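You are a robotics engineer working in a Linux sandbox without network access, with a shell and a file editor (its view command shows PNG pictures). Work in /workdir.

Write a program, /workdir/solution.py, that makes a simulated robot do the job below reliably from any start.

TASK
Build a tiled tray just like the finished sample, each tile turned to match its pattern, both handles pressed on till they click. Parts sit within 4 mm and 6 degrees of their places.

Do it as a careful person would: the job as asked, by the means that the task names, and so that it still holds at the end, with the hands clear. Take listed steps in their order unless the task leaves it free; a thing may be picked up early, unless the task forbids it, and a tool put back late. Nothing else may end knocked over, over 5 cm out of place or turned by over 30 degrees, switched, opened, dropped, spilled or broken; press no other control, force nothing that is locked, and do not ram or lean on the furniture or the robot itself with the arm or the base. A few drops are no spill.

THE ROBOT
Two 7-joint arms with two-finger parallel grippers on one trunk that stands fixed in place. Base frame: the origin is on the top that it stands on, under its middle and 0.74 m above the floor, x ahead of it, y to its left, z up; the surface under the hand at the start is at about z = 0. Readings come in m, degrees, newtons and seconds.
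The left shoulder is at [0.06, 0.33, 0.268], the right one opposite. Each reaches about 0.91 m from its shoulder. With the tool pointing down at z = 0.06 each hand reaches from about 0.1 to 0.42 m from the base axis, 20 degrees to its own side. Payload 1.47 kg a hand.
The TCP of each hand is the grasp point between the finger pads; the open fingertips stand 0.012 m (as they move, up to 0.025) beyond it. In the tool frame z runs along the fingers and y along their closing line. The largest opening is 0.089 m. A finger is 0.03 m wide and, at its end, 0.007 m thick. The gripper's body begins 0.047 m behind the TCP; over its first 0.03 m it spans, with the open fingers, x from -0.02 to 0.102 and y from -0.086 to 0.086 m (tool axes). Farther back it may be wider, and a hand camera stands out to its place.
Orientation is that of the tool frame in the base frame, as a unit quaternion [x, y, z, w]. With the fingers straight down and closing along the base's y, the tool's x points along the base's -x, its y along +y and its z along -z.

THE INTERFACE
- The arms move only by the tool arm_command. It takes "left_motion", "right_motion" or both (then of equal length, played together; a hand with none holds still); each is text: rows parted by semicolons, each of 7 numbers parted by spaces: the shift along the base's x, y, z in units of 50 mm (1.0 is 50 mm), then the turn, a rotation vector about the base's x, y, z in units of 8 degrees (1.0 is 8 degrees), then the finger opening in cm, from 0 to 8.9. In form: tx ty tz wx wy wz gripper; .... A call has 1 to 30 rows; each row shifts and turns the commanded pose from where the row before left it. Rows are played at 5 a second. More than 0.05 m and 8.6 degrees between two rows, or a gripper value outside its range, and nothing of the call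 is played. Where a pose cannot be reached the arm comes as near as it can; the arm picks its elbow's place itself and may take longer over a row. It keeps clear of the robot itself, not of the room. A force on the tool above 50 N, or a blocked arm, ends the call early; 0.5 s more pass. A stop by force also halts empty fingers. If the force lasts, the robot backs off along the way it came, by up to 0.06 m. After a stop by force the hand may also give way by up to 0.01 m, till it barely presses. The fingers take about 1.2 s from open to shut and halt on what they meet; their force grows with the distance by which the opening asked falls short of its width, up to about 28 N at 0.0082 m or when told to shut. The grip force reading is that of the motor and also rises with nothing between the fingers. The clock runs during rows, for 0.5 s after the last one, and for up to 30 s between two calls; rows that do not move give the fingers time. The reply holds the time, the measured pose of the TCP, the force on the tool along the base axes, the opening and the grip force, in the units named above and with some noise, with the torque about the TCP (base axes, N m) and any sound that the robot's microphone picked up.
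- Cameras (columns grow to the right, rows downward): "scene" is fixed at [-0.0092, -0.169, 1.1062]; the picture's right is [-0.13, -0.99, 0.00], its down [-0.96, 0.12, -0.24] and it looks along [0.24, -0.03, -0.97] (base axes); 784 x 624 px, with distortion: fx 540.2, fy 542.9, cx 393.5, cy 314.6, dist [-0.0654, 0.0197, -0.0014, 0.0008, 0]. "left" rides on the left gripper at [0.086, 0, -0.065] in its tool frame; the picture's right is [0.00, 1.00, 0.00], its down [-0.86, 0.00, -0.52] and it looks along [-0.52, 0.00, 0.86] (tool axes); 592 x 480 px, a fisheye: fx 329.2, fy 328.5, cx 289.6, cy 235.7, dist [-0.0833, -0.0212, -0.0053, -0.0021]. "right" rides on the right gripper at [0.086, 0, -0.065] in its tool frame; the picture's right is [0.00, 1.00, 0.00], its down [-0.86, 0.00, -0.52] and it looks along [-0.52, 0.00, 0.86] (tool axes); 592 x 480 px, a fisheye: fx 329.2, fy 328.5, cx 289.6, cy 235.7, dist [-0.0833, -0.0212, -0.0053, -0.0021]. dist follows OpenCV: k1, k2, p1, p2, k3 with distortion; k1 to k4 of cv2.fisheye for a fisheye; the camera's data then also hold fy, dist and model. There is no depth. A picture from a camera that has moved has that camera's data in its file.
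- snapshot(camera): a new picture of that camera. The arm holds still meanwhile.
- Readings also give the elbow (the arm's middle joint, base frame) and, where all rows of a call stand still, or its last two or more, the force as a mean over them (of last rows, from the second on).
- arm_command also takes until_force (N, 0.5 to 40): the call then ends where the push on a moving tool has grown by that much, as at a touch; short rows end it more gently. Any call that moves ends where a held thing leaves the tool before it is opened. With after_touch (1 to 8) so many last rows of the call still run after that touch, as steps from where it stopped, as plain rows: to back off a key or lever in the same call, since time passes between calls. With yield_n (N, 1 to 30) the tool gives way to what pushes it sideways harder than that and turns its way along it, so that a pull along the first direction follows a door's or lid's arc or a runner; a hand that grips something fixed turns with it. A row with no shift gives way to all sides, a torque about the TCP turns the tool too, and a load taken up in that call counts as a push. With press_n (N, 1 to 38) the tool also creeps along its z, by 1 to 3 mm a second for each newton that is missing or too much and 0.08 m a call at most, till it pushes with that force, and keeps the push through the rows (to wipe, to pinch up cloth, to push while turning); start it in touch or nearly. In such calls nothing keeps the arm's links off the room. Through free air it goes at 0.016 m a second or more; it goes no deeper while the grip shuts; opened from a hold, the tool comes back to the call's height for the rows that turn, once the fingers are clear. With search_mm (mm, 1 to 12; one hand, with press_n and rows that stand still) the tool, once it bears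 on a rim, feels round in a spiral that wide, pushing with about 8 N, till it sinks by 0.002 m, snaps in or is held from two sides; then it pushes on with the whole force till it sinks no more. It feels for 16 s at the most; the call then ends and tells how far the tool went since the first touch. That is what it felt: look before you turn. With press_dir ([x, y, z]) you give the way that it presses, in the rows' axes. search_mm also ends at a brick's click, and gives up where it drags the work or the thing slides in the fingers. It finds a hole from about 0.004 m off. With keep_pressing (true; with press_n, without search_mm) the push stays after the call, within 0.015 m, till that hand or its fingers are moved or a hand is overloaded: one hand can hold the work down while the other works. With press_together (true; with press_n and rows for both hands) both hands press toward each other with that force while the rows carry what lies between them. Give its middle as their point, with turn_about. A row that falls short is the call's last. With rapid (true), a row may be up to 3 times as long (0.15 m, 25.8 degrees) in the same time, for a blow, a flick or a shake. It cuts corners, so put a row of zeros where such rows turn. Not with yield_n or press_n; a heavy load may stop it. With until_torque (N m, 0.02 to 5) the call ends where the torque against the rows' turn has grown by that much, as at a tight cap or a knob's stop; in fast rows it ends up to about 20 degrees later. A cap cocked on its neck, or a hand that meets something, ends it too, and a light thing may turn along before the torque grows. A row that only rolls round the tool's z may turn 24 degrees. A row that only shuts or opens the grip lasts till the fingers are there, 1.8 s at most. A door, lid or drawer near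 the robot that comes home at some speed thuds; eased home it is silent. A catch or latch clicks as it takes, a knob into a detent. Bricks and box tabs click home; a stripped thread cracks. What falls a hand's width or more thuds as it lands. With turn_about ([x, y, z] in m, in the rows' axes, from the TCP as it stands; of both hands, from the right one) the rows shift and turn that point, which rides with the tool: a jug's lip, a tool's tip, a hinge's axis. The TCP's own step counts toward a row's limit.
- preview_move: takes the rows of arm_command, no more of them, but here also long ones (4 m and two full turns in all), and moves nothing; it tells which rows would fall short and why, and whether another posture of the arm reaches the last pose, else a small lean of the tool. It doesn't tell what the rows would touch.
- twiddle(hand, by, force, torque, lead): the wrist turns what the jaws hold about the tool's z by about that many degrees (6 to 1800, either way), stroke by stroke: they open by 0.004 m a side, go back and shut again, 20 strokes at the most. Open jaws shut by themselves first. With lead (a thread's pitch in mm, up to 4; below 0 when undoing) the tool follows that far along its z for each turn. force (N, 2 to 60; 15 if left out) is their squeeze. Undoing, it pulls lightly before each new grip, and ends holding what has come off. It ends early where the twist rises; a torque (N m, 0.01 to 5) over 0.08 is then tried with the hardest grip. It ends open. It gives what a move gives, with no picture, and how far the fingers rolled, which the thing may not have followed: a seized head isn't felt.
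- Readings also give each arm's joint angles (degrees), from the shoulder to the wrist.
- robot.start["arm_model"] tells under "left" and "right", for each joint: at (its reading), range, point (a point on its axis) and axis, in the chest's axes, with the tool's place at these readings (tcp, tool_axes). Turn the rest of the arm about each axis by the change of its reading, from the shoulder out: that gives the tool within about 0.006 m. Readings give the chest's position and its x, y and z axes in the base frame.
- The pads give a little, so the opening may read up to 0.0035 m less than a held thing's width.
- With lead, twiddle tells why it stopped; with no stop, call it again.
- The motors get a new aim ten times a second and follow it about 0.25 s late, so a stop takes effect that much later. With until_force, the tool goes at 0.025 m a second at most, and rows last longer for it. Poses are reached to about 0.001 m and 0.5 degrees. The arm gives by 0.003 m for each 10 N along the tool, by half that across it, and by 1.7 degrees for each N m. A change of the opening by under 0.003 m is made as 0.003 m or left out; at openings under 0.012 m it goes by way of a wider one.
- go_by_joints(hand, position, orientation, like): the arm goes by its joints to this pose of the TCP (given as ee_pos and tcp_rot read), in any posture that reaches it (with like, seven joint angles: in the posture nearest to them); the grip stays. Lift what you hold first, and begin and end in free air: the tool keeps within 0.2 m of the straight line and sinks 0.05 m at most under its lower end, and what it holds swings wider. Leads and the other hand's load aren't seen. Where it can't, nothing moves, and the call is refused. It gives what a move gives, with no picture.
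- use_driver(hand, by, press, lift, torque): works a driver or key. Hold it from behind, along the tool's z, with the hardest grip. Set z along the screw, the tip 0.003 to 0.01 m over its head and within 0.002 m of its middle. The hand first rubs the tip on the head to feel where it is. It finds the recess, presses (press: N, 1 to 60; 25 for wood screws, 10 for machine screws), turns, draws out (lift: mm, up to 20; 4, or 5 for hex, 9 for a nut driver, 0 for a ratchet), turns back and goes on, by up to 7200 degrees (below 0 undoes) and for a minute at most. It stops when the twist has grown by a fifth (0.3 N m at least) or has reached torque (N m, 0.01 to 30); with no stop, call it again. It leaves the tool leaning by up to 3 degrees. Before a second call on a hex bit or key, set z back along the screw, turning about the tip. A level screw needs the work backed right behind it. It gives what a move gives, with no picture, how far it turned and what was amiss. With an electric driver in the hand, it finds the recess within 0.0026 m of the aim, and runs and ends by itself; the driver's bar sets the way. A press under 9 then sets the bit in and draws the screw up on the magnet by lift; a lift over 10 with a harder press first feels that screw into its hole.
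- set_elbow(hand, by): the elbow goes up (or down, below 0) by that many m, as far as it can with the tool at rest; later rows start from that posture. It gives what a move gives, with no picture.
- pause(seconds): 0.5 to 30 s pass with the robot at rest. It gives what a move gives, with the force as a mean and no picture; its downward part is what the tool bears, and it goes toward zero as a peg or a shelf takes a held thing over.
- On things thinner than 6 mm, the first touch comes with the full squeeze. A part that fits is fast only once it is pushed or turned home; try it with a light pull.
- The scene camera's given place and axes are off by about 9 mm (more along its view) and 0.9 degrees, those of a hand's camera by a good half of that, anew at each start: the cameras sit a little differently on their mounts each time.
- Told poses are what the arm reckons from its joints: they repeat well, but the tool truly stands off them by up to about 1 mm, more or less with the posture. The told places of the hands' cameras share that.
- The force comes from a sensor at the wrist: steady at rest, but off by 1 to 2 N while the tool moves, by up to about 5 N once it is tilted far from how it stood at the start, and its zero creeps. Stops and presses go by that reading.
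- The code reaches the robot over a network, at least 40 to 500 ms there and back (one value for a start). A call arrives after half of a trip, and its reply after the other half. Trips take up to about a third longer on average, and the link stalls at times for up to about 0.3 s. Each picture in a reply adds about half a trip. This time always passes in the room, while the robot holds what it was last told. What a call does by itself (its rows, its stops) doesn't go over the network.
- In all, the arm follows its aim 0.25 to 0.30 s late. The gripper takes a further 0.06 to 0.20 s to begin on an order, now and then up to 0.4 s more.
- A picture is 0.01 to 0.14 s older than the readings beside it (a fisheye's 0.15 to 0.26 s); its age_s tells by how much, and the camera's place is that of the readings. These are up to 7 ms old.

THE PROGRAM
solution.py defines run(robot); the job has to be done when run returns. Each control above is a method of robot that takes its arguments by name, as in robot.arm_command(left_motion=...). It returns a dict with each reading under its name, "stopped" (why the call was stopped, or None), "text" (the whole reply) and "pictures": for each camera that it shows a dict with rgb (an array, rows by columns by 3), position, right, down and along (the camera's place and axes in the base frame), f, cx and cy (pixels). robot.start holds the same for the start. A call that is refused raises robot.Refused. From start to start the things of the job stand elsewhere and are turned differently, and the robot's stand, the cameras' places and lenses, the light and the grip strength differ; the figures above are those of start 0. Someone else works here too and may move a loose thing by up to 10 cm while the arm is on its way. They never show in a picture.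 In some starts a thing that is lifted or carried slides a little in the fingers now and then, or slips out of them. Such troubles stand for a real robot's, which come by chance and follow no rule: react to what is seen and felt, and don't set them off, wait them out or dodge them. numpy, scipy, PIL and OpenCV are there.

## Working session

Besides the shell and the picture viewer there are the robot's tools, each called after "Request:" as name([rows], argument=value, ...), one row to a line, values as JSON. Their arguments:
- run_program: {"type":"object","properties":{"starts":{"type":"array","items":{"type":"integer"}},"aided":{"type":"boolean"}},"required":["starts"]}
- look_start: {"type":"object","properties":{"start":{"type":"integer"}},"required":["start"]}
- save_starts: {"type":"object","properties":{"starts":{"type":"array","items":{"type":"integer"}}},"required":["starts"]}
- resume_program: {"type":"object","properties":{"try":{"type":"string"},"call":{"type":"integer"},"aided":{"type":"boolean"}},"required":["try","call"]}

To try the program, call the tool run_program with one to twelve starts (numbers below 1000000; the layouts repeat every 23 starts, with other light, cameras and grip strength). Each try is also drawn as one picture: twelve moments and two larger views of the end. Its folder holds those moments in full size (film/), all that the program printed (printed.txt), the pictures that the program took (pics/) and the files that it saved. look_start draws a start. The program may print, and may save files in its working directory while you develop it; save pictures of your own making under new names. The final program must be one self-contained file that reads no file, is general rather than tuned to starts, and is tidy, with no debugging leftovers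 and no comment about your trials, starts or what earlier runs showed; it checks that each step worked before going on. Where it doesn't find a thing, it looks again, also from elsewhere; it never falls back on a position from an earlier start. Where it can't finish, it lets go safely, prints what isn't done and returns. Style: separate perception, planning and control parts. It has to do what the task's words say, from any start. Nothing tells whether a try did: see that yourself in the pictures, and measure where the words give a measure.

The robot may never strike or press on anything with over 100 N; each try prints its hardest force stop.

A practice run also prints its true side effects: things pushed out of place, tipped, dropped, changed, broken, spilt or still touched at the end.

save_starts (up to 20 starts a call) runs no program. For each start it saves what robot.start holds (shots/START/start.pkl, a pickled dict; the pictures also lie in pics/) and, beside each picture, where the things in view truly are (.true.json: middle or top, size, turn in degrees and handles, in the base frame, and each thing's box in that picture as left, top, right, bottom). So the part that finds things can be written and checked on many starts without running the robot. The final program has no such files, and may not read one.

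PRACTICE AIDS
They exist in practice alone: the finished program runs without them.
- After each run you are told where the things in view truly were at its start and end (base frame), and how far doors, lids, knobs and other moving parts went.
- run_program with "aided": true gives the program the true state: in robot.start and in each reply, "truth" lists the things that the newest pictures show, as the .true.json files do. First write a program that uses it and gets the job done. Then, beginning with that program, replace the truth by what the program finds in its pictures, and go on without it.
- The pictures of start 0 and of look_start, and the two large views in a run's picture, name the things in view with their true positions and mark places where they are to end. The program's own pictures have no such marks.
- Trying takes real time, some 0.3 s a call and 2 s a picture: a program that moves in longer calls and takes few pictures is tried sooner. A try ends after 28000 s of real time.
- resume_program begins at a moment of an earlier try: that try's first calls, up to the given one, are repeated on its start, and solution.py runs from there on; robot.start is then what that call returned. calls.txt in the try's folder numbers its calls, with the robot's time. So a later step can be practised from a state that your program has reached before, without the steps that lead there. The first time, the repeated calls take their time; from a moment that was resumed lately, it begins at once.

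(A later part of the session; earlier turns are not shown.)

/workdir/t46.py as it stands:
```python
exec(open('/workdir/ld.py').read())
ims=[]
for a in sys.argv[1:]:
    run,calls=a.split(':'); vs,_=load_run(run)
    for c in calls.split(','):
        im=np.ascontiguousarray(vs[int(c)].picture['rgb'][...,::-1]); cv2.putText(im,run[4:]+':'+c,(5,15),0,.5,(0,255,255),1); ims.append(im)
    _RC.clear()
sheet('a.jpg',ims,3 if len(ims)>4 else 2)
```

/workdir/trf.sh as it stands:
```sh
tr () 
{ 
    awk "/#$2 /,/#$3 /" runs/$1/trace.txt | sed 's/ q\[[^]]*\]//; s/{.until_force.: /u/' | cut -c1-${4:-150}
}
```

```bash
cd /workdir; . trf.sh; tr 019_start25 100 200 170; cat runs/019_start25/printed.txt | head -30
```

```text
   #100 t251 arm r p[ 365.7 -110.6   95. ] F[0.3, -0.4, 0.4] w22.0/0   
   #101 t252 arm r p[353.3 -81.2  94.4] F[0.2, -0.2, 0.3] w22.0/0   
   #102 snap 26
       fit_outlines <fit_tray m0.96 moved [ 0.47 -0.13 -0.42] 0.11
       fit_part <part_in m0.91 moved [ 0.01 -0.18  0.02] [-0.01 -0.   -0.01]
FILL corner tile [-75.75  51.2 ] cpu 59
PICK left corner tile [370.07 160.2   16.07] y93.52 t0.1 cost 1.3 tilt 0 roll 0 along 0 open 62
   #103 t256 go_ r p[ 289.2 -522.8  300.1] F[0.4, -0.2, 0.1] w22.0/0 offlike 0  
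   #104 t259 go_ l p[375.4 228.6  94.1] F[-0.1, -0.2, 0.1] w88.8/0 offlike 0  
   #105 snap 27
   #106 t263 go_ l p[421.6 158.2 236.2] F[-0.5, 0.2, -0.2] w88.8/0 offlike 0  
   #107 snap 28
   #108 t270 go_ l p[327.9 214.   93.8] F[-0.3, -0.1, -0.3] w88.8/0 offlike 1  
   #109 snap 29
   #110 t273 go_ l p[295.7 275.3  81.8] F[0.0, -0.4, 0.0] w88.8/0 offlike 1  
   #111 snap 30
   #112 t278 go_ l p[239.9 347.5 236.1] F[-0.3, -0.3, -0.7] w88.8/0 offlike 0  
   #113 snap 31
   #114 t282 go_ l p[327.2 280.3 122.5] F[-0.3, 0.0, -0.2] w88.8/0 offlike 1  
   #115 snap 32
   #116 t287 go_ l p[327.1 284.5  93.8] F[-0.1, 0.0, -0.1] w88.8/0 offlike 0  
   #117 snap 33
       calibrate <calibrate True [-2.77  0.57  2.8 ] [-0.48  2.85  3.09]
   #118 t304 arm l p[327.2 284.5  93.9] F[-0.1, -0.1, -0.1] w62.0/0   
   #119 t306 go_ l p[370.4 161.3  87. ] F[-0.4, 0.0, -0.3] w62.0/0 offlike 1  
   #120 snap 34
       fit_loose <pick m0.92 corner tile [370.99 160.41  17.08] y93.52 t0.0 moved [0.92 0.21 1.01]
   #121 t310 arm l p[371.3 160.1  55.2] F[-0.8, 0.0, 0.0] w62.0/0   
   #122 t312 arm l p[371.  160.3  33. ] F[-0.4, 0.1, -0.1] w62.0/0 u3}  
       feel <come_down [ 0.02 -0.11  0.1 ] [-0.08  0.11  0.13]
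   #123 t314 arm l p[370.9 160.2  33.2] F[-0.5, -0.1, 0.4] w50.0/26   
   #124 t316 arm l p[371.2 160.6  88.3] F[-0.3, 0.0, -0.4] w50.0/25   
MOUNT 
   #125 t317 go_ l p[371.  160.7  88.3] F[-0.4, -0.1, -0.1] w40.0/0 offlike 36 stopped (left hand): the held thing left the tool; the commanded pose is now the measured o
>>> Setback: a corner tile is not in the left hand
RECOVER 
   #126 t318 arm l p[371.  160.7  88.2] F[-0.3, -0.1, -0.1] w44.0/0   
   #127 t320 arm l p[370.7 160.7 103.3] F[-0.6, 0.4, -0.3] w44.0/0   
   #128 t324 go_ l p[162.7 611.9 300.3] F[-0.2, -0.3, -0.4] w44.0/0 offlike 1  
   #129 t326 arm r p[ 289.7 -522.6  300. ] F[0.0, -0.6, 0.5] w88.8/0   
   #130 t329 go_ r p[307.6 -48.1 140.9] F[0.0, -0.5, 0.5] w88.8/0 offlike 2  
   #131 snap 35
   #132 t333 go_ r p[321.1 -22.5 140.8] F[0.0, -0.5, 0.6] w88.8/0 offlike 2  
   #133 snap 36
   #134 t338 go_ r p[295.3 221.7 253.9] F[-0.6, -0.9, -0.2] w88.8/0 offlike 2  
   #135 snap 37
   #136 t341 go_ r p[388.  225.1 253.7] F[-0.5, -1.0, -0.2] w88.8/0 offlike 2  
   #137 snap 38
   #138 t344 go_ r p[202.  -11.  256.4] F[0.3, -0.7, 0.4] w88.8/0 offlike 2  
   #139 snap 39
   #140 t346 go_ r p[376.1 -42.  254.1] F[0.2, -0.5, 0.7] w88.8/0 offlike 0  
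   #141 snap 40
   #142 t349 go_ r p[ 482.9 -239.2  256.8] F[0.0, -0.4, 0.5] w88.8/0 offlike 0  
   #143 snap 41
   #144 t352 go_ r p[ 428.1 -451.8  256.9] F[0.0, -0.6, 0.4] w88.8/0 offlike 1  
   #145 snap 42
   #146 t356 go_ r p[ 212.1 -435.6  254. ] F[-0.4, -0.9, -0.1] w88.8/0 offlike 0  
   #147 snap 43
   #148 t359 go_ r p[ 215.5 -181.6  254.8] F[0.3, -0.4, 0.6] w88.8/0 offlike 2  
   #149 snap 44
       fit_outlines <fit_tray m0.98 moved [-0.2  -0.37 -0.43] -0.07
       take_stock <g missing []
          rack [  0.   248.32   0.  ] y0.00 t0.0
          tray bottom [326.31 -32.05   7.57] y9.74 t0.1
          long rail [312.03  51.19  17.51] y9.75 t0.1
          long rail [ 340.6  -115.14   17.6 ] y9.74 t0.1
          loose short rail [ 353.2  -380.17    9.75] y0.38 t0.0
          loose short rail [ 316.83 -328.09    9.57] y177.76 t0.0
          loose handle [ 319.34 -430.72   39.98] y-0.19 t0.0
          loose handle [ 350.07 -551.77    6.34] y-124.10 t95.0
          loose border tile [369.95 334.3   17.49] y-0.73 t0.0
          loose border tile [463.75 242.39  16.93] y-92.64 t0.1
          loose border tile [203.37 341.15  16.72] y-4.08 t0.0
          loose border tile [200.05 247.61  16.73] y86.07 t0.1
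          loose border tile [196.41 164.02  17.39] y-173.02 t0.0
          loose border tile [454.13 160.2   17.07] y-81.52 t0.0
          loose corner tile [285.01 247.46  16.8 ] y3.04 t0.0
          loose corner tile [355.89 122.35  13.96] y136.96 t8.8
          loose flower tile [369.9  247.52  17.14] y3.34 t0.0
          loose corner tile [458.04 332.41  18.67] y84.63 t0.0
          loose corner tile [285.21 334.24  17.29] y91.35 t0.0
          loose flower tile [284.93 160.67  17.12] y-0.33 t0.0
SHIFT_ASIDE 
PICK left corner tile [355.89 122.35  13.96] y136.96 t8.8 cost 1.9 tilt 9 roll 0 along 0 open 62
   #150 t394 go_ r p[ 289.9 -523.1  300.1] F[0.0, -0.3, 0.4] w88.8/0 offlike 0  
   #151 t396 arm l p[163.  611.9 300.2] F[-0.5, -0.2, -0.4] w62.0/0   
   #152 t399 go_ l p[356.2 119.9  84.8] F[-0.5, 0.0, 0.0] w62.0/0 offlike 1  
   #153 snap 45
       fit_loose <pick m0.97 corner tile [356.46 122.32  13.5 ] y137.18 t8.0 moved [ 0.58 -0.03 -0.46]
   #154 t402 arm l p[356.1 119.9  51.5] F[-0.2, 0.0, 0.2] w62.0/0   
   #155 t404 arm l p[356.5 120.   28.8] F[-0.5, 0.1, 0.3] w62.0/0 u3}  
       feel <come_down [ 0.19 -0.13 -0.37] [-0.02 -0.13  0.25]
   #156 t406 arm l p[356.3 120.   28.8] F[-0.4, 0.1, 0.5] w50.0/26   
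   #157 t408 arm l p[356. 120.  84.] F[-0.4, 0.1, -0.7] w50.0/26   
   #158 snap 46
       fit_part <measure_held m0.93 moved [0.14 0.23 0.12] [ 0.04  0.04 -0.41]
       fit_part <measure_held m0.93 moved [0.2  0.21 0.06] [ 0.13  0.06 -0.31]
SET_DOWN 
   #159 t412 go_ l p[579.4 328.1  80.1] F[-0.7, -0.2, -0.2] w50.0/26 offlike 2  
   #160 t414 arm l p[580.5 329.9  49.2] F[-0.7, -0.2, -0.9] w50.0/26   
   #161 t417 arm l p[580.3 329.9  24.3] F[-1.1, -0.7, 1.6] w50.0/25 u5}  
       feel <set_down [0.34 0.21 0.77] [ 0.08 -0.1  -0.23]
   #162 t419 arm l p[580.1 330.1  23.2] F[-0.3, -0.4, 0.0] w58.0/0   
   #163 t420 arm l p[580.4 329.3  80.3] F[-0.7, -0.3, -0.3] w58.0/0   
FILL corner tile [-75.75  51.2 ] cpu 107
PICK left corner tile [580.37 330.23   8.77] y-135.23 t0.1 cost 1.3 tilt 0 roll 0 along 0 open 62
   #164 t423 arm l p[580.4 329.5  79.9] F[-0.6, -0.1, 0.0] w62.0/0   
   #165 t426 go_ l p[580.1 329.8  79.8] F[-0.3, -0.3, -0.2] w62.0/0 offlike 1  
   #166 snap 47
       fit_loose <pick m0.97 corner tile [580.59 330.3    8.96] y-135.40 t0.1 moved [0.23 0.07 0.19]
   #167 t428 arm l p[580.3 330.1  46.5] F[-0.6, -0.5, 0.1] w62.0/0   
   #168 t430 arm l p[580.7 330.6  25.4] F[0.0, -0.1, 0.3] w62.0/0 u3}  
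       feel <come_down [0.09 0.31 0.62] [-0.13 -0.1   0.18]
   #169 t432 arm l p[580.6 330.5  25.6] F[0.2, -0.4, 0.2] w50.0/25   
   #170 t434 arm l p[581.  329.7  81. ] F[-0.5, -0.3, -0.5] w50.0/25   
MOUNT 
   #171 t437 go_ l p[273.5  64.2  98.7] F[-0.7, -0.8, -0.1] w40.0/0 offlike 10 stopped (left hand): the held thing left the tool; the commanded pose is now the measured o
>>> Setback: a corner tile is not in the left hand
RECOVER 
   #172 t438 arm l p[275.2  64.2  99.7] F[-0.6, -0.3, 0.1] w44.0/0   
   #173 t440 arm l p[274.9  63.9 114.2] F[-0.3, -0.5, -0.1] w44.0/0   
   #174 t443 go_ l p[398.  386.1 227.3] F[-0.2, -0.6, -0.1] w44.0/0 offlike 1  
   #175 t446 go_ l p[163.2 611.3 299.8] F[0.1, -0.3, -0.3] w44.0/0 offlike 1  
   #176 t450 go_ r p[314.5 -46.7 140.9] F[0.3, -0.1, 0.6] w88.8/0 offlike 1  
   #177 snap 48
   #178 t454 go_ r p[303.4 -36.3 141.6] F[0.2, -0.1, 0.8] w88.8/0 offlike 2  
   #179 snap 49
   #180 t458 go_ r p[291.5 219.2 254.7] F[-0.4, -0.8, -0.2] w88.8/0 offlike 4  
   #181 snap 50
   #182 t461 go_ r p[382.7 222.9 254. ] F[0.2, -0.5, 0.3] w88.8/0 offlike 2  
   #183 snap 51
   #184 t464 go_ r p[206.4  -0.3 257.2] F[0.3, 0.1, 0.7] w88.8/0 offlike 3  
   #185 snap 52
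   #186 t467 go_ r p[390.2 -29.5 254.8] F[0.3, 0.1, 0.9] w88.8/0 offlike 2  
   #187 snap 53
   #188 t470 go_ r p[ 484.2 -243.4  256.7] F[0.2, 0.1, 0.7] w88.8/0 offlike 1  
   #189 snap 54
   #190 t472 go_ r p[ 447.3 -456.7  256.7] F[0.4, -0.1, 0.7] w88.8/0 offlike 1  
   #191 snap 55
   #192 t477 go_ r p[ 202.4 -423.6  254.3] F[-0.2, -0.4, 0.3] w88.8/0 offlike 0  
   #193 snap 56
   #194 t481 go_ r p[ 231.1 -186.4  254.3] F[0.5, 0.0, 0.8] w88.8/0 offlike 2  
   #195 snap 57
       fit_outlines <fit_tray m0.95 moved [ 0.02 -0.04 -0.43] 0.02
       take_stock <g missing ['corner tile']
          rack [  0.   248.32   0.  ] y0.00 t0.0
          tray bottom [326.33 -32.09   7.57] y9.76 t0.1
          long rail [312.01  51.14  17.51] y9.77 t0.1
          long rail [ 340.65 -115.18   17.6 ] y9.77 t0.1
          loose short rail [ 353.57 -379.75    9.8 ] y0.42 t0.0
          loose short rail [ 316.84 -327.84    9.68] y177.83 t0.0
          loose handle [ 319.73 -430.49   40.28] y0.00 t0.0
          loose handle [ 350.05 -551.8     6.31] y-123.97 t95.0
          loose border tile [369.72 334.5   17.13] y-0.66 t0.0
          loose border tile [463.39 242.48  16.94] y-92.64 t0.0
          loose border tile [199.82 247.76  17.16] y86.08 t0.1
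          loose border tile [203.03 341.23  16.95] y-4.07 t0.1
          loose border tile [195.93 163.97  16.86] y-172.93 t0.0
          loose border tile [453.91 160.28  16.85] y-81.40 t0.1
          loose corner tile [284.64 247.63  16.99] y3.21 t0.1
          loose flower tile [369.68 247.59  16.86] y3.40 t0.0
          loose corner tile [284.88 334.46  17.21] y91.34 t0.1
          loose corner tile [458.47 332.8   17.15] y84.68 t0.1
          loose flower tile [284.71 160.77  17.04] y-0.30 t0.0
   #196 t514 go_ r p[334.3 -13.  140.8] F[0.1, -0.2, 0.6] w88.8/0 offlike 2  
   #197 snap 58
   #198 t517 go_ r p[310.3 -43.  141.3] F[0.3, -0.2, 0.7] w88.8/0 offlike 6  
   #199 snap 59
   #200 t520 go_ r p[273.7 253.2 200. ] F[0.1, -0.3, 0.8] w88.8/0 offlike 2  
#125 Setback: a corner tile is not in the left hand
#171 Setback: a corner tile is not in the left hand
#235 Setback: could not find: corner tile
#295 Setback: could not find: corner tile
#356 Setback: could not find: handle, corner tile
#416 Setback: could not find: handle, corner tile
#476 Setback: could not find: corner tile
#536 Setback: could not find: corner tile
#596 Setback: could not find: corner tile
#656 Setback: could not find: corner tile
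#716 Setback: could not find: corner tile
#776 Setback: could not find: corner tile
#778 Not done: a corner tile is not mounted
Not done: a border tile is not mounted
Not done: a border tile is not mounted
Not done: a corner tile is not mounted
Not done: a corner tile is not mounted
Not done: a border tile is not mounted
Not done: a border tile is not mounted
Not done: a corner tile is not mounted
Not done: a border tile is not mounted
Not done: a flower tile is not mounted
Not done: a flower tile is not mounted
Not done: a border tile is not mounted
Not done: a short rail is not mounted
Not done: a short rail is not mounted
Not done: a handle is not mounted
Not done: a handle is not mounted
#778 cpu 2297 pics 347
```

View /workdir/runs/019_start25/film.png

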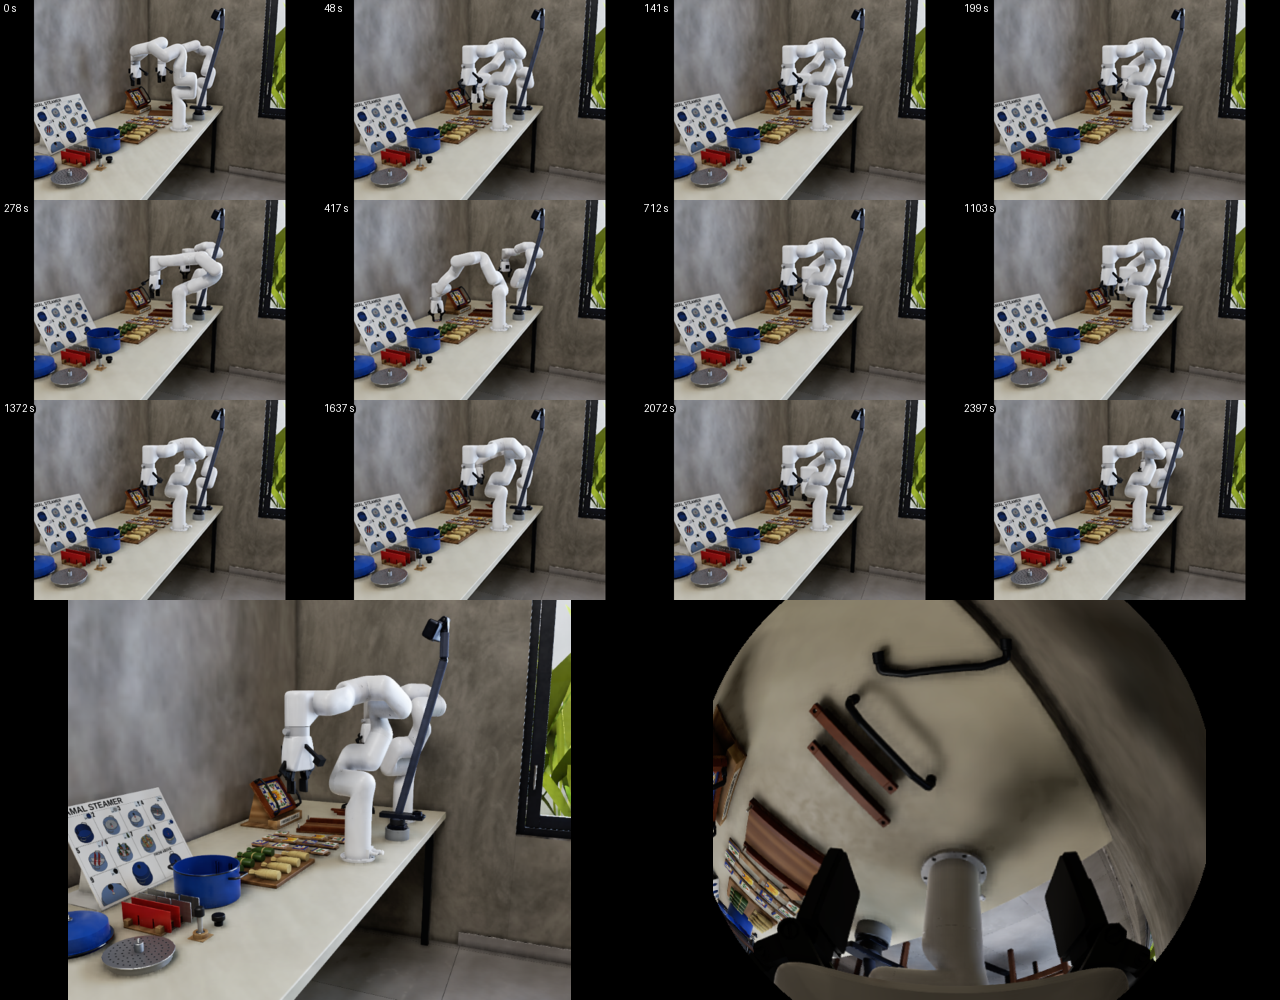

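```bash
cd /workdir; timeout 300 python3 t46.py 019_start25:177,179,181,185,197,199
```

```text
(no output)
```

View /workdir/view/a.jpg

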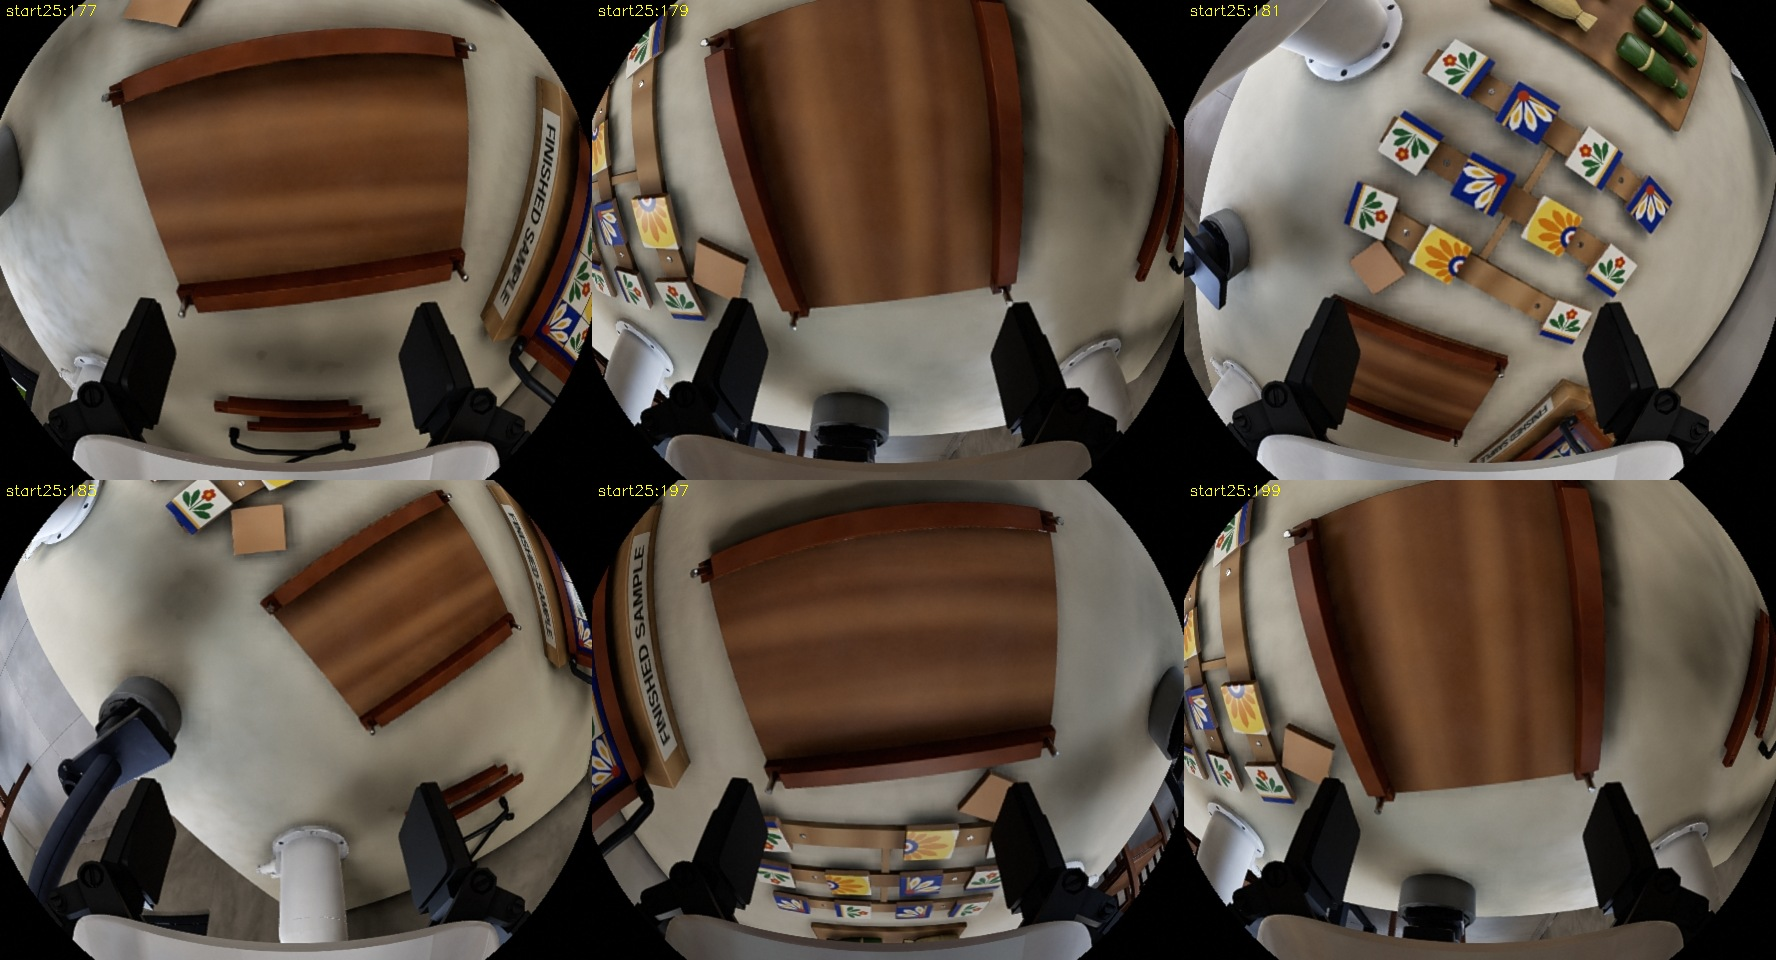

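```bash
cd /workdir; . trf.sh; cat runs/019_start65/printed.txt | head -30; tr 019_start65 470 525 190
```

```text
#495 Setback: the fingers met something on their way to the other hand
#564 Setback: could not find: handle
#624 Setback: could not find: handle
#684 Setback: could not find: handle
#784 Setback: the handle does not find its pin
#852 Setback: could not find: handle
#912 Setback: could not find: handle
#972 Setback: could not find: handle
#1032 Setback: could not find: handle
#1092 Setback: could not find: handle
#1152 Setback: could not find: handle
#1212 Setback: could not find: handle
#1214 Not done: a handle is not mounted
Not done: a handle is not mounted
#1214 cpu 2120 pics 405
   #470 t948 arm r p[ 296.4 -114.2  100.9] F[0.0, -0.2, -0.5] w22.0/0   
   #471 snap 89
       fit_outlines <fit_tray m1.00 moved [ 0.47 -0.95  0.04] 0.05
       fit_part <part_in m1.00 moved [-0.12  0.12 -0.01] [ 0.   -0.03 -0.09]
FILL handle [109.5   0. ] cpu 95
PICK right handle [ 381.42 -435.06    6.08] y169.33 t95.0 cost 1.5 tilt 0 roll -95 along -1 open 23
   #472 t952 arm r p[ 296.4 -114.5  100.8] F[-0.1, -0.3, -0.6] w22.0/0   
   #473 t954 go_ r p[ 382.6 -436.3   81. ] F[0.3, -0.2, -0.5] w22.0/0 offlike 1  
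   #474 snap 90
       fit_loose <pick m0.91 handle [ 382.   -435.59    5.91] y169.16 t95.0 moved [ 0.58 -0.53 -0.17]
   #475 t956 arm r p[ 382.5 -435.9   47.5] F[0.2, 0.2, -0.2] w22.0/0   
   #476 t959 arm r p[ 382.9 -436.2   25.3] F[0.1, -0.2, 0.1] w22.0/0 u3}  
       feel <come_down [ 0.34 -0.5  -0.2 ] [0.13 0.12 0.06]
   #477 t960 arm r p[ 382.4 -436.4   26.1] F[-0.9, -0.5, 2.3] w11.2/28   
   #478 t962 arm r p[ 382.3 -436.1   79.9] F[0.2, -0.1, -1.6] w11.2/28   
   #479 snap 91
       fit_part <measure_held m1.00 moved [-0.34  0.62 -7.09] [ 2.14 -4.   -0.14]
       fit_part <measure_held m1.00 moved [-0.31  0.1  -0.06] [0.08 0.05 0.21]
PASS_ON 
   #480 t968 go_ r p[358.5 -13.8 113.4] F[1.5, 0.6, -0.7] w11.2/28 offlike 4  
   #481 t970 arm l p[162.2 611.4 300.3] F[-0.2, -0.4, 0.0] w30.8/0   
   #482 t972 go_ l p[309.8  68.  168.5] F[1.4, -1.5, 0.8] w30.8/0 offlike 1  
   #483 t977 arm l p[309.6   9.5 112.4] F[1.5, -1.7, 0.9] w30.8/0 u6}  
       feel <pass_on [-0.5  -1.82  0.86] [ 0.13  0.09 -0.06]
   #484 t978 arm l p[309.6  10.5 111.7] F[2.0, 0.0, 0.9] w11.2/28   
   #485 t980 arm r p[359.  -14.4 113.8] F[1.6, 0.7, 0.4] w31.1/0   
   #486 t982 arm r p[358.9 -71.4 169.7] F[1.2, 0.6, 0.1] w31.1/0   
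   #487 t987 go_ r p[ 290.3 -523.6  300.4] F[0.1, 0.0, -0.3] w31.1/0 offlike 0  
PASS_ON 
   #488 go_by_joints REFUSED it found no way there; nothing moved [ 15.  23.  -3. 140. 102.  88. -73.]
   #489 t992 go_ l p[354.8 185.1 109.5] F[-0.3, -0.1, -0.2] w10.8/28 offlike 2  
   #490 t996 go_ l p[411.   15.  100.4] F[4.2, -3.2, 1.1] w10.8/28 offlike 1  
   #491 t998 go_ r p[ 400.4 -403.2  379.4] F[0.2, -0.8, -0.6] w31.1/0 offlike 3  
   #492 t1001 go_ r p[365.6 -98.9 103.6] F[8.9, -4.7, 16.4] w29.5/0 offlike 3  
   #493 t1002 arm r p[364.9 -98.3 103.5] F[2.7, 0.5, 1.9] w31.1/0 u6} stopped in row 2 (right hand): TOUCH 
       feel <pass_on [  4.48 -81.89   3.63] [-2.27 -0.57  0.18]
   #494 t1004 arm r p[364.4 -93.7 109.4] F[3.5, 7.3, 19.4] w48.1/0   
   #495 t1006 arm r p[ 365.3 -178.8  103.1] F[2.8, 1.0, 1.8] w51.1/0   
>>> Setback: the fingers met something on their way to the other hand
RECOVER 
SET_DOWN 
   #496 t1009 go_ r p[ 289.8 -523.2  300. ] F[0.6, -0.1, -0.7] w51.1/0 offlike 0  
   #497 t1013 go_ l p[382.2 264.4 109.1] F[-0.5, -0.1, 0.0] w10.8/28 offlike 0  
   #498 t1017 go_ l p[643.9 277.7 107.8] F[1.2, -2.0, -1.1] w10.8/28 offlike 2  
   #499 t1019 arm l p[643.9 277.5  77.9] F[1.3, -2.1, -1.2] w10.8/28   
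   #500 t1022 arm l p[644.6 277.7  53. ] F[1.2, -1.5, 0.3] w10.8/28 u5} stopped in row 9 (left hand): TOUCH 
       feel <set_down [ 0.56 -0.6   1.02] [-0.04 -0.11  0.19]
   #501 t1024 arm l p[646.3 277.3  56.6] F[3.6, -2.2, 4.5] w18.4/0   
   #502 t1026 arm l p[643.3 278.8 107.8] F[1.3, -2.1, -1.1] w19.6/1   
   #503 t1030 go_ l p[162.4 611.8 300.8] F[-0.2, -0.2, -0.1] w19.3/0 offlike 1  {'heard': 'thud'}
   #504 t1032 arm r p[ 289.9 -523.1  299.9] F[0.1, 0.0, -0.4] w88.7/0   
   #505 t1035 go_ r p[311.3 -48.9 141.6] F[-0.2, 0.2, -0.5] w88.7/0 offlike 2  
   #506 snap 92
   #507 t1038 go_ r p[322.4 -26.8 141.8] F[0.0, 0.0, -0.1] w88.7/0 offlike 1  
   #508 snap 93
   #509 t1044 go_ r p[275.  241.2 254.5] F[0.1, 0.1, -0.3] w88.7/0 offlike 3  
   #510 snap 94
   #511 t1046 go_ r p[378.7 224.1 254.4] F[0.1, 0.3, -0.5] w88.7/0 offlike 1  
   #512 snap 95
   #513 t1049 go_ r p[209.   -9.1 256.8] F[0.0, -0.1, -0.2] w88.7/0 offlike 2  
   #514 snap 96
   #515 t1052 go_ r p[379.8 -45.2 254.8] F[0.2, 0.4, -0.1] w88.7/0 offlike 0  
   #516 snap 97
   #517 t1055 go_ r p[ 461.4 -246.7  257.2] F[0.0, 0.0, -0.2] w88.7/0 offlike 0  
   #518 snap 98
   #519 t1058 go_ r p[ 434.8 -458.   256.6] F[0.1, -0.2, -0.3] w88.7/0 offlike 1  
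   #520 snap 99
   #521 t1063 go_ r p[ 218.  -431.1  254.6] F[0.7, -0.3, -0.3] w88.7/0 offlike 0  
   #522 snap 100
   #523 t1066 go_ r p[ 214.3 -197.7  254.2] F[-0.2, -0.4, -0.4] w88.7/0 offlike 1  
   #524 snap 101
       fit_outlines <fit_tray m0.08 moved [-2.63  4.38  0.  ] -2.05
       fit_part <part_in m0.03 moved [-0.01  0.06  0.08] [-0.01  0.01 -0.02]
       fit_part <part_in m0.01 moved [ 0.04 -0.03  0.28] [ 0.    0.   -0.01]
       take_stock <g missing ['handle']
          rack [  0.   243.39   0.  ] y0.00 t0.0
          tray bottom [304.03 -16.65   7.66] y76.72 t0.1
          long rail [221.8    2.72  17.47] y76.74 t0.1
          long rail [386.3  -36.21  17.85] y76.65 t0.1
          corner tile [238.08 -79.93  16.08] y166.84 t0.0
          border tile [249.18 -31.07  16.37] y167.03 t0.0
          border tile [260.44  17.67  16.62] y167.03 t0.1
          corner tile [271.95  66.59  16.72] y76.88 t0.1
          corner tile [ 337.35 -101.34   16.24] y-103.25 t0.0
          border tile [348.81 -52.5   15.97] y-13.29 t0.0
          border tile [360.2   -3.7   16.23] y-13.30 t0.0
          corner tile [371.86  45.38  16.43] y-13.20 t0.0
          border tile [287.29 -91.8   15.84] y-103.07 t0.1
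          flower tile [298.87 -42.85  16.13] y76.98 t0.0
          flower tile [310.47   5.91  16.31] y-103.00 t0.0
          border tile [321.33  54.98  16.65] y77.10 t0.1
          short rail [329.54  89.82  17.71] y166.74 t0.1
          short rail [ 278.71 -123.31   17.65] y166.82 t0.1
          loose handle [ 282.93 -521.98    5.69] y166.11 t95.0
   #525 t1100 go_ r p[285.8 -17.8 141.4] F[-0.2, 0.0, -0.1] w88.7/0 offlike 4  
```

```bash
cd /workdir; grep -c "is not in the" runs/01[4-9]_*/printed.txt | grep -v ":0"; grep -h "is not in the" runs/01[4-9]_*/printed.txt | sed 's/#[0-9]* //' | sort | uniq -c; ls runs | grep -c "^01[4-9]_"; grep -h "could not find" runs/01[4-9]_*/printed.txt | sed 's/#[0-9]* //' | sort | uniq -c;  grep -l "could not find" runs/01[4-9]_*/printed.txt
```

```text
runs/015_start14/printed.txt:5
runs/015_start15/printed.txt:5
runs/015_start17/printed.txt:5
runs/016_start17/printed.txt:19
runs/016_start23/printed.txt:2
runs/016_start32/printed.txt:7
runs/016_start42/printed.txt:2
runs/016_start45/printed.txt:5
runs/016_start7/printed.txt:5
runs/018_start17/printed.txt:4
runs/018_start25/printed.txt:6
runs/018_start26/printed.txt:2
runs/018_start27/printed.txt:1
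runs/018_start28/printed.txt:5
runs/018_start33/printed.txt:2
runs/018_start42/printed.txt:1
runs/018_start43/printed.txt:1
runs/019_start17/printed.txt:1
runs/019_start25/printed.txt:2
runs/019_start28/printed.txt:4
runs/019_start30/printed.txt:2
runs/019_start36/printed.txt:2
runs/019_start47/printed.txt:4
runs/019_start55/printed.txt:3
     13 Setback: a border tile is not in the left hand
      6 Setback: a border tile is not in the right hand
     11 Setback: a corner tile is not in the left hand
     22 Setback: a corner tile is not in the right hand
      6 Setback: a flower tile is not in the left hand
      4 Setback: a flower tile is not in the right hand
      9 Setback: a handle is not in the right hand
      4 Setback: a long rail is not in the right hand
      5 Setback: a short rail is not in the right hand
     10 Trying again: a handle is not in the left hand
      4 Trying again: a short rail is not in the right hand
      1 While withdrawing: a handle is not in the right hand
39
      9 Setback: could not find: corner tile
     11 Setback: could not find: handle
      2 Setback: could not find: handle, corner tile
      1 Setback: could not find: tray bottom
runs/018_start14/printed.txt
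runs/018_start25/printed.txt
runs/018_start33/printed.txt
runs/019_start25/printed.txt
runs/019_start65/printed.txt
```

```bash
cd /workdir; grep -E "^   #(48[0-9]|49[0-9]|50[0-3]) " runs/019_start65/trace.txt | cut -c1-220; cat t81.py; cat dev.py; ls runs/019_start65 runs/019_start65/film
```

```text
   #480 t968 go_ r p[358.5 -13.8 113.4] q[114 -10 -76 149  80  26 143] F[1.5, 0.6, -0.7] w11.2/28 offlike 4  
   #481 t970 arm l p[162.2 611.4 300.3] q[-69 -36  -1 137   0  79  90] F[-0.2, -0.4, 0.0] w30.8/0   
   #482 t972 go_ l p[309.8  68.  168.5] q[ 22 -27   9 162  72  44 156] F[1.4, -1.5, 0.8] w30.8/0 offlike 1  
   #483 t977 arm l p[309.6   9.5 112.4] q[ 28  -9  16 155  93  33 141] F[1.5, -1.7, 0.9] w30.8/0 {'until_force': 6}  
   #484 t978 arm l p[309.6  10.5 111.7] q[ 27  -9  16 155  93  33 141] F[2.0, 0.0, 0.9] w11.2/28   
   #485 t980 arm r p[359.  -14.4 113.8] q[113 -10 -75 149  80  26 143] F[1.6, 0.7, 0.4] w31.1/0   
   #486 t982 arm r p[358.9 -71.4 169.7] q[ 76 -28 -48 157  45  27 168] F[1.2, 0.6, 0.1] w31.1/0   
   #487 t987 go_ r p[ 290.3 -523.6  300.4] q[-40 -35   0 136   0  79   0] F[0.1, 0.0, -0.3] w31.1/0 offlike 0  
   #488 go_by_joints REFUSED it found no way there; nothing moved [ 15.  23.  -3. 140. 102.  88. -73.]
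   #489 t992 go_ l p[354.8 185.1 109.5] q[ 19 -16   8 155   1  41  31] F[-0.3, -0.1, -0.2] w10.8/28 offlike 2  
   #490 t996 go_ l p[411.   15.  100.4] q[ 14  31  -2 137 102  89 -78] F[4.2, -3.2, 1.1] w10.8/28 offlike 1  
   #491 t998 go_ r p[ 400.4 -403.2  379.4] q[-58 -26  42 110   1  95 -60] F[0.2, -0.8, -0.6] w31.1/0 offlike 3  
   #492 t1001 go_ r p[365.6 -98.9 103.6] q[-60  42  54 148  71  58 -77] F[8.9, -4.7, 16.4] w29.5/0 offlike 3  
   #493 t1002 arm r p[364.9 -98.3 103.5] q[-60  41  55 149  72  58 -77] F[2.7, 0.5, 1.9] w31.1/0 {'until_force': 6} stopped in row 2 (right hand): TOUCH 
   #494 t1004 arm r p[364.4 -93.7 109.4] q[-60  40  56 149  72  58 -77] F[3.5, 7.3, 19.4] w48.1/0   
   #495 t1006 arm r p[ 365.3 -178.8  103.1] q[-67  37  47 147  58  68 -72] F[2.8, 1.0, 1.8] w51.1/0   
   #496 t1009 go_ r p[ 289.8 -523.2  300. ] q[-40 -35   0 137   0  79   0] F[0.6, -0.1, -0.7] w51.1/0 offlike 0  
   #497 t1013 go_ l p[382.2 264.4 109.1] q[ 12 -16   0 155   0  41 -78] F[-0.5, -0.1, 0.0] w10.8/28 offlike 0  
   #498 t1017 go_ l p[643.9 277.7 107.8] q[ -35   32   35  137  167   65 -104] F[1.2, -2.0, -1.1] w10.8/28 offlike 2  
   #499 t1019 arm l p[643.9 277.5  77.9] q[ -34   38   32  135  165   69 -106] F[1.3, -2.1, -1.2] w10.8/28   
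   #500 t1022 arm l p[644.6 277.7  53. ] q[ -32   42   30  133  164   71 -107] F[1.2, -1.5, 0.3] w10.8/28 {'until_force': 5} stopped in row 9 (left hand): TOUCH 
   #501 t1024 arm l p[646.3 277.3  56.6] q[ -32   42   30  133  164   71 -107] F[3.6, -2.2, 4.5] w18.4/0   
   #502 t1026 arm l p[643.3 278.8 107.8] q[ -34   31   34  137  167   65 -103] F[1.3, -2.1, -1.1] w19.6/1   
   #503 t1030 go_ l p[162.4 611.8 300.8] q[-69 -35  -1 136   0  79  90] F[-0.2, -0.2, -0.1] w19.3/0 offlike 1  {'heard': 'thud'}
exec(open('/workdir/ld.py').read())
name='019_start28'; log=pickle.load(open(f'runs/{name}/log.pkl','rb'))
print(log[131][1]); print(log[131][2]['text'][-900:])
st=pickle.load(open('/workdir/shots/5/start.pkl','rb')); arm=Arm('right',st['arm_model']['right'])
q0=np.array(log[130][2]['right_joint angles'])*DEG; q1=np.array(log[131][1]['like'])*DEG; qs=np.array(log[131][2]['right_joint angles'])*DEG
fx=[Part(FIXTURES,shift(y=.048))]; bx=boxes_of(fx)
hand=np.vstack([hand_spheres(.062),finger_spheres(.062)])
print(q0/DEG,q1/DEG,qs/DEG, (qs-q0)/(q1-q0))
for s in np.linspace(0,1,21):
    q=q0+s*(q1-q0); c,r,l=arm.spheres(q,hand); g=box_gaps(c,*bx)-r[:,None]; i,j=np.unravel_index(g.argmin(),g.shape)
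    print('%.2f'%s,arm.tool_poses(q)[:3,3]*1000,'gap %.1f'%(g.min()*1000),l[i],j,c[i]*1000)

# ---- development wrapper ----
import pickle, time, traceback, sys, builtins
np.set_printoptions(precision=2, suppress=True, linewidth=170)
_LOG = []; MAX_CALLS = 1500
def note(*a): _LOG.append(' '.join(str(x) for x in a))
def print(*a):
    if a and not isinstance(a[-1], Trouble) and isinstance(a[-1], Exception): a = a + (traceback.format_exc(),)
    note('>>>', *a); builtins.print('#%d' % (len(_REC.log) - 1), *a)
def _show(p): return '%s %s y%.2f t%.1f' % (p.kind.name, p.pose[:3, 3] * 1000, yaw_of(p.pose) / DEG, tilt_of(p.pose) / DEG)
class Recorder:
    def __init__(s, robot):
        s.robot, s.start, s.Refused, s.log, s.pics = robot, robot.start, robot.Refused, [], 0
        s.keep('start', {}, robot.start)
    def keep(s, name, kw, r):
        if not isinstance(r, str):
            r = dict(r); r['pictures'] = {c: {k: v for k, v in p.items() if k != 'rgb'} for c, p in (r.get('pictures') or {}).items()}
        s.log.append((name, kw, r))
    def __getattr__(s, name):
        def call(**kw):
            if len(s.log) > MAX_CALLS: raise KeyboardInterrupt
            try: r = getattr(s.robot, name)(**kw)
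            except s.Refused as e:
                s.keep(name, kw, str(e)); note('   #%d %s REFUSED %s' % (len(s.log) - 1, name, e), np.round(kw.get('like', 0))); raise
            s.keep(name, kw, r)
            h = kw.get('hand') or ('left' if 'left_motion' in kw else 'right')
            if name != 'snapshot':
                q = np.array(r[h + '_joint angles'])
                more = (' offlike %.0f' % abs(q - kw['like']).max()) if 'like' in kw else ' ' + str({k: v for k, v in kw.items() if 'motion' not in k} or '')
                extra = {k: v for k, v in r.items() if not k.startswith(('left', 'right', 'chest', 'stopped', 'hardest', 'stops so')) and k not in ('t', 'text', 'pictures', 'truth')}
                note('   #%d t%.0f %s %s p%s q%s F%s w%.1f/%.0f%s %s %s' % (len(s.log) - 1, r['t'], name[:3], h[0], (np.array(r[h + '_ee_pos']) * 1000).round(1), q.round().astype(int), r[h + '_contact_force'], r[h + '_gripper_width'] * 1000, r[h + '_gripper_force'], more, (r['stopped'] or '')[:150].replace('the force on the tool changed by as much as was asked; the commanded pose now lies on the row', 'TOUCH|').split('|')[0], extra or ''))
            else: s.pics += 1; note('   #%d snap %d' % (len(s.log) - 1, s.pics))
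            return r
        return call
def _trace(owner, name, after=None, before=None):
    f = owner[name] if isinstance(owner, dict) else getattr(owner, name)
    def g(*a, **k):
        caller = sys._getframe(1).f_code.co_name
        if before: note(name.upper(), before(*a, **k))
        r = f(*a, **k)
        if after:
            t = after(caller, r, *a, **k)
            if t: note('      ', name, '<' + caller, t)
        return r
    owner.__setitem__(name, g) if isinstance(owner, dict) else setattr(owner, name, g)
_G = globals()
_trace(_G, 'fit_part', lambda c, r, v, p, *a: c in ('part_in', 'measure_held') and 'm%.2f moved %s %s' % (r[1], (inverse(v[0].tool) @ r[0].pose - inverse(v[0].tool) @ p.pose)[:3, 3] * 1000, v[0].tool[:3, :3].T @ rotvec_of(r[0].pose @ inverse(p.pose)) / DEG))
_trace(_G, 'fit_loose', lambda c, r, v, p, *a: c in ('pick', 'set_down') and 'm%.2f %s moved %s' % (r[1], _show(r[0]), (r[0].pose - p.pose)[:3, 3] * 1000))
_trace(_G, 'fit_outlines', lambda c, r, v, p, *a: c in ('fit_tray',) and 'm%.2f moved %s %.2f' % (r[1], (r[0] @ p[0].pose - p[0].pose)[:3, 3] * 1000, yaw_of(r[0]) / DEG))
_trace(_G, 'calibrate', lambda c, r, cam, *a: '%s %s %s' % (r, (inverse(NOMINAL_MOUNT) @ cam.mount)[:3, 3] * 1000, rotvec_of(inverse(NOMINAL_MOUNT) @ cam.mount) * 1000))
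_trace(Cell, 'take_stock', lambda c, r, s, *a: 'missing %s\n' % r + '\n'.join('          ' + ('loose ' if p in s.loose else '') + _show(p) for p in s.parts()))
_trace(Hand, 'feel', lambda c, r, s, g, *a: '%s %s' % ((s.tool - g)[:3, 3] * 1000, rotvec_of(s.tool @ inverse(g)) / DEG))
_trace(Pins, 'hole', lambda c, r, s, t, e: '%d %s' % (e, r * 1000))
_trace(PinSearch, 'middle', lambda c, r, s: '%s' % (r * 1000))
_trace(Builder, 'fill', before=lambda s, slot: '%s %s cpu %.0f' % (slot.kind.name, slot.place[:2, 3] * 1000, time.process_time()))
_trace(Builder, 'pick', before=lambda s, h, r: '%s %s cost %.1f tilt %.0f roll %.0f along %.0f open %.0f' % (h.side, _show(r.part), r.cost, tool_tilt(r.poses[0]) / DEG, r.grip.roll / DEG, r.grip.along * 1000, r.opening * 1000))
for _n in ('mount', 'set_down', 'push_row', 'widen_gap', 'press_handle', 'recover', 'slide_tray', 'shift_aside', 'pass_on'): _trace(Builder, _n, before=lambda *a: '')
_trace(Builder, 'measure_tiles', lambda c, r, s: '\n' + '\n'.join('        ' + ' '.join('%s%5.1f' % ((s.cell.tray.local(t.part) - t.place)[:2, 3] * 1000, yaw_of(inverse(t.place) @ s.cell.tray.local(t.part)) / DEG) for t in row) for row in s.cell.tray.rows))
_trace(Tray, 'gap_for', lambda c, r, *a: '%.1f' % (r * 1000))
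_FITS, _CELLS = [], []
_trace(Cell, '__init__', lambda c, r, s, *a: _CELLS.append(s))
def _pk(ps): return [(p.kind.name, p.pose.copy()) for p in ps]
_look = Hand.look
def _look2(s):
    v = _look(s); v.call = len(_REC.log) - 1; return v
Hand.look = _look2
def _keep(owner, name, what):
    f = getattr(owner, name)
    def g(s, *a, **k):
        _FITS.append((name, len(_REC.log) - 1, dict(what(s, *a, **k), scenery=_pk(s.scenery()), tray=_pk(s.tray.parts()) if s.tray else None)))
        return f(s, *a, **k)
    setattr(owner, name, g)
_keep(Cell, 'fit_tray', lambda s, views, hand=None: dict(views=[v.call for v in views], held=_pk([hand.held]) if hand and hand.held else []))
_keep(Cell, 'measure_held', lambda s, hand, view: dict(views=[view.call], held=_pk([hand.held]), width=hand.held_width))
_keep(Cell, 'take_stock', lambda s, views, earlier: dict(views=[v.call for v in views]))
_run = run
def run(robot):
    global _REC
    _REC = rec = Recorder(robot); t0 = time.process_time()
    try: _run(rec)
    except BaseException: print(traceback.format_exc()[-600:])
    print('cpu %.0f' % (time.process_time() - t0), 'pics', rec.pics)
    pickle.dump((_FITS, {h.side: (h.camera.mount, h.camera.white) for h in _CELLS[0].hands}), open('fits.pkl', 'wb'))
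    if type(robot).__name__ not in ('Replay', 'Mock'):
        pickle.dump(rec.log, open('log.pkl', 'wb')); open('trace.txt', 'w').write('\n'.join(_LOG) + '\n')
runs/019_start65:
calls.txt
film
film.png
fits.pkl
log.pkl
pics
printed.txt
solution.py
trace.txt

runs/019_start65/film:
00_0s.png
01_68s.png
02_176s.png
03_276s.png
04_437s.png
05_670s.png
06_1019s.png
07_1292s.png
08_1608s.png
09_2017s.png
10_2650s.png
11_3134s.png
```

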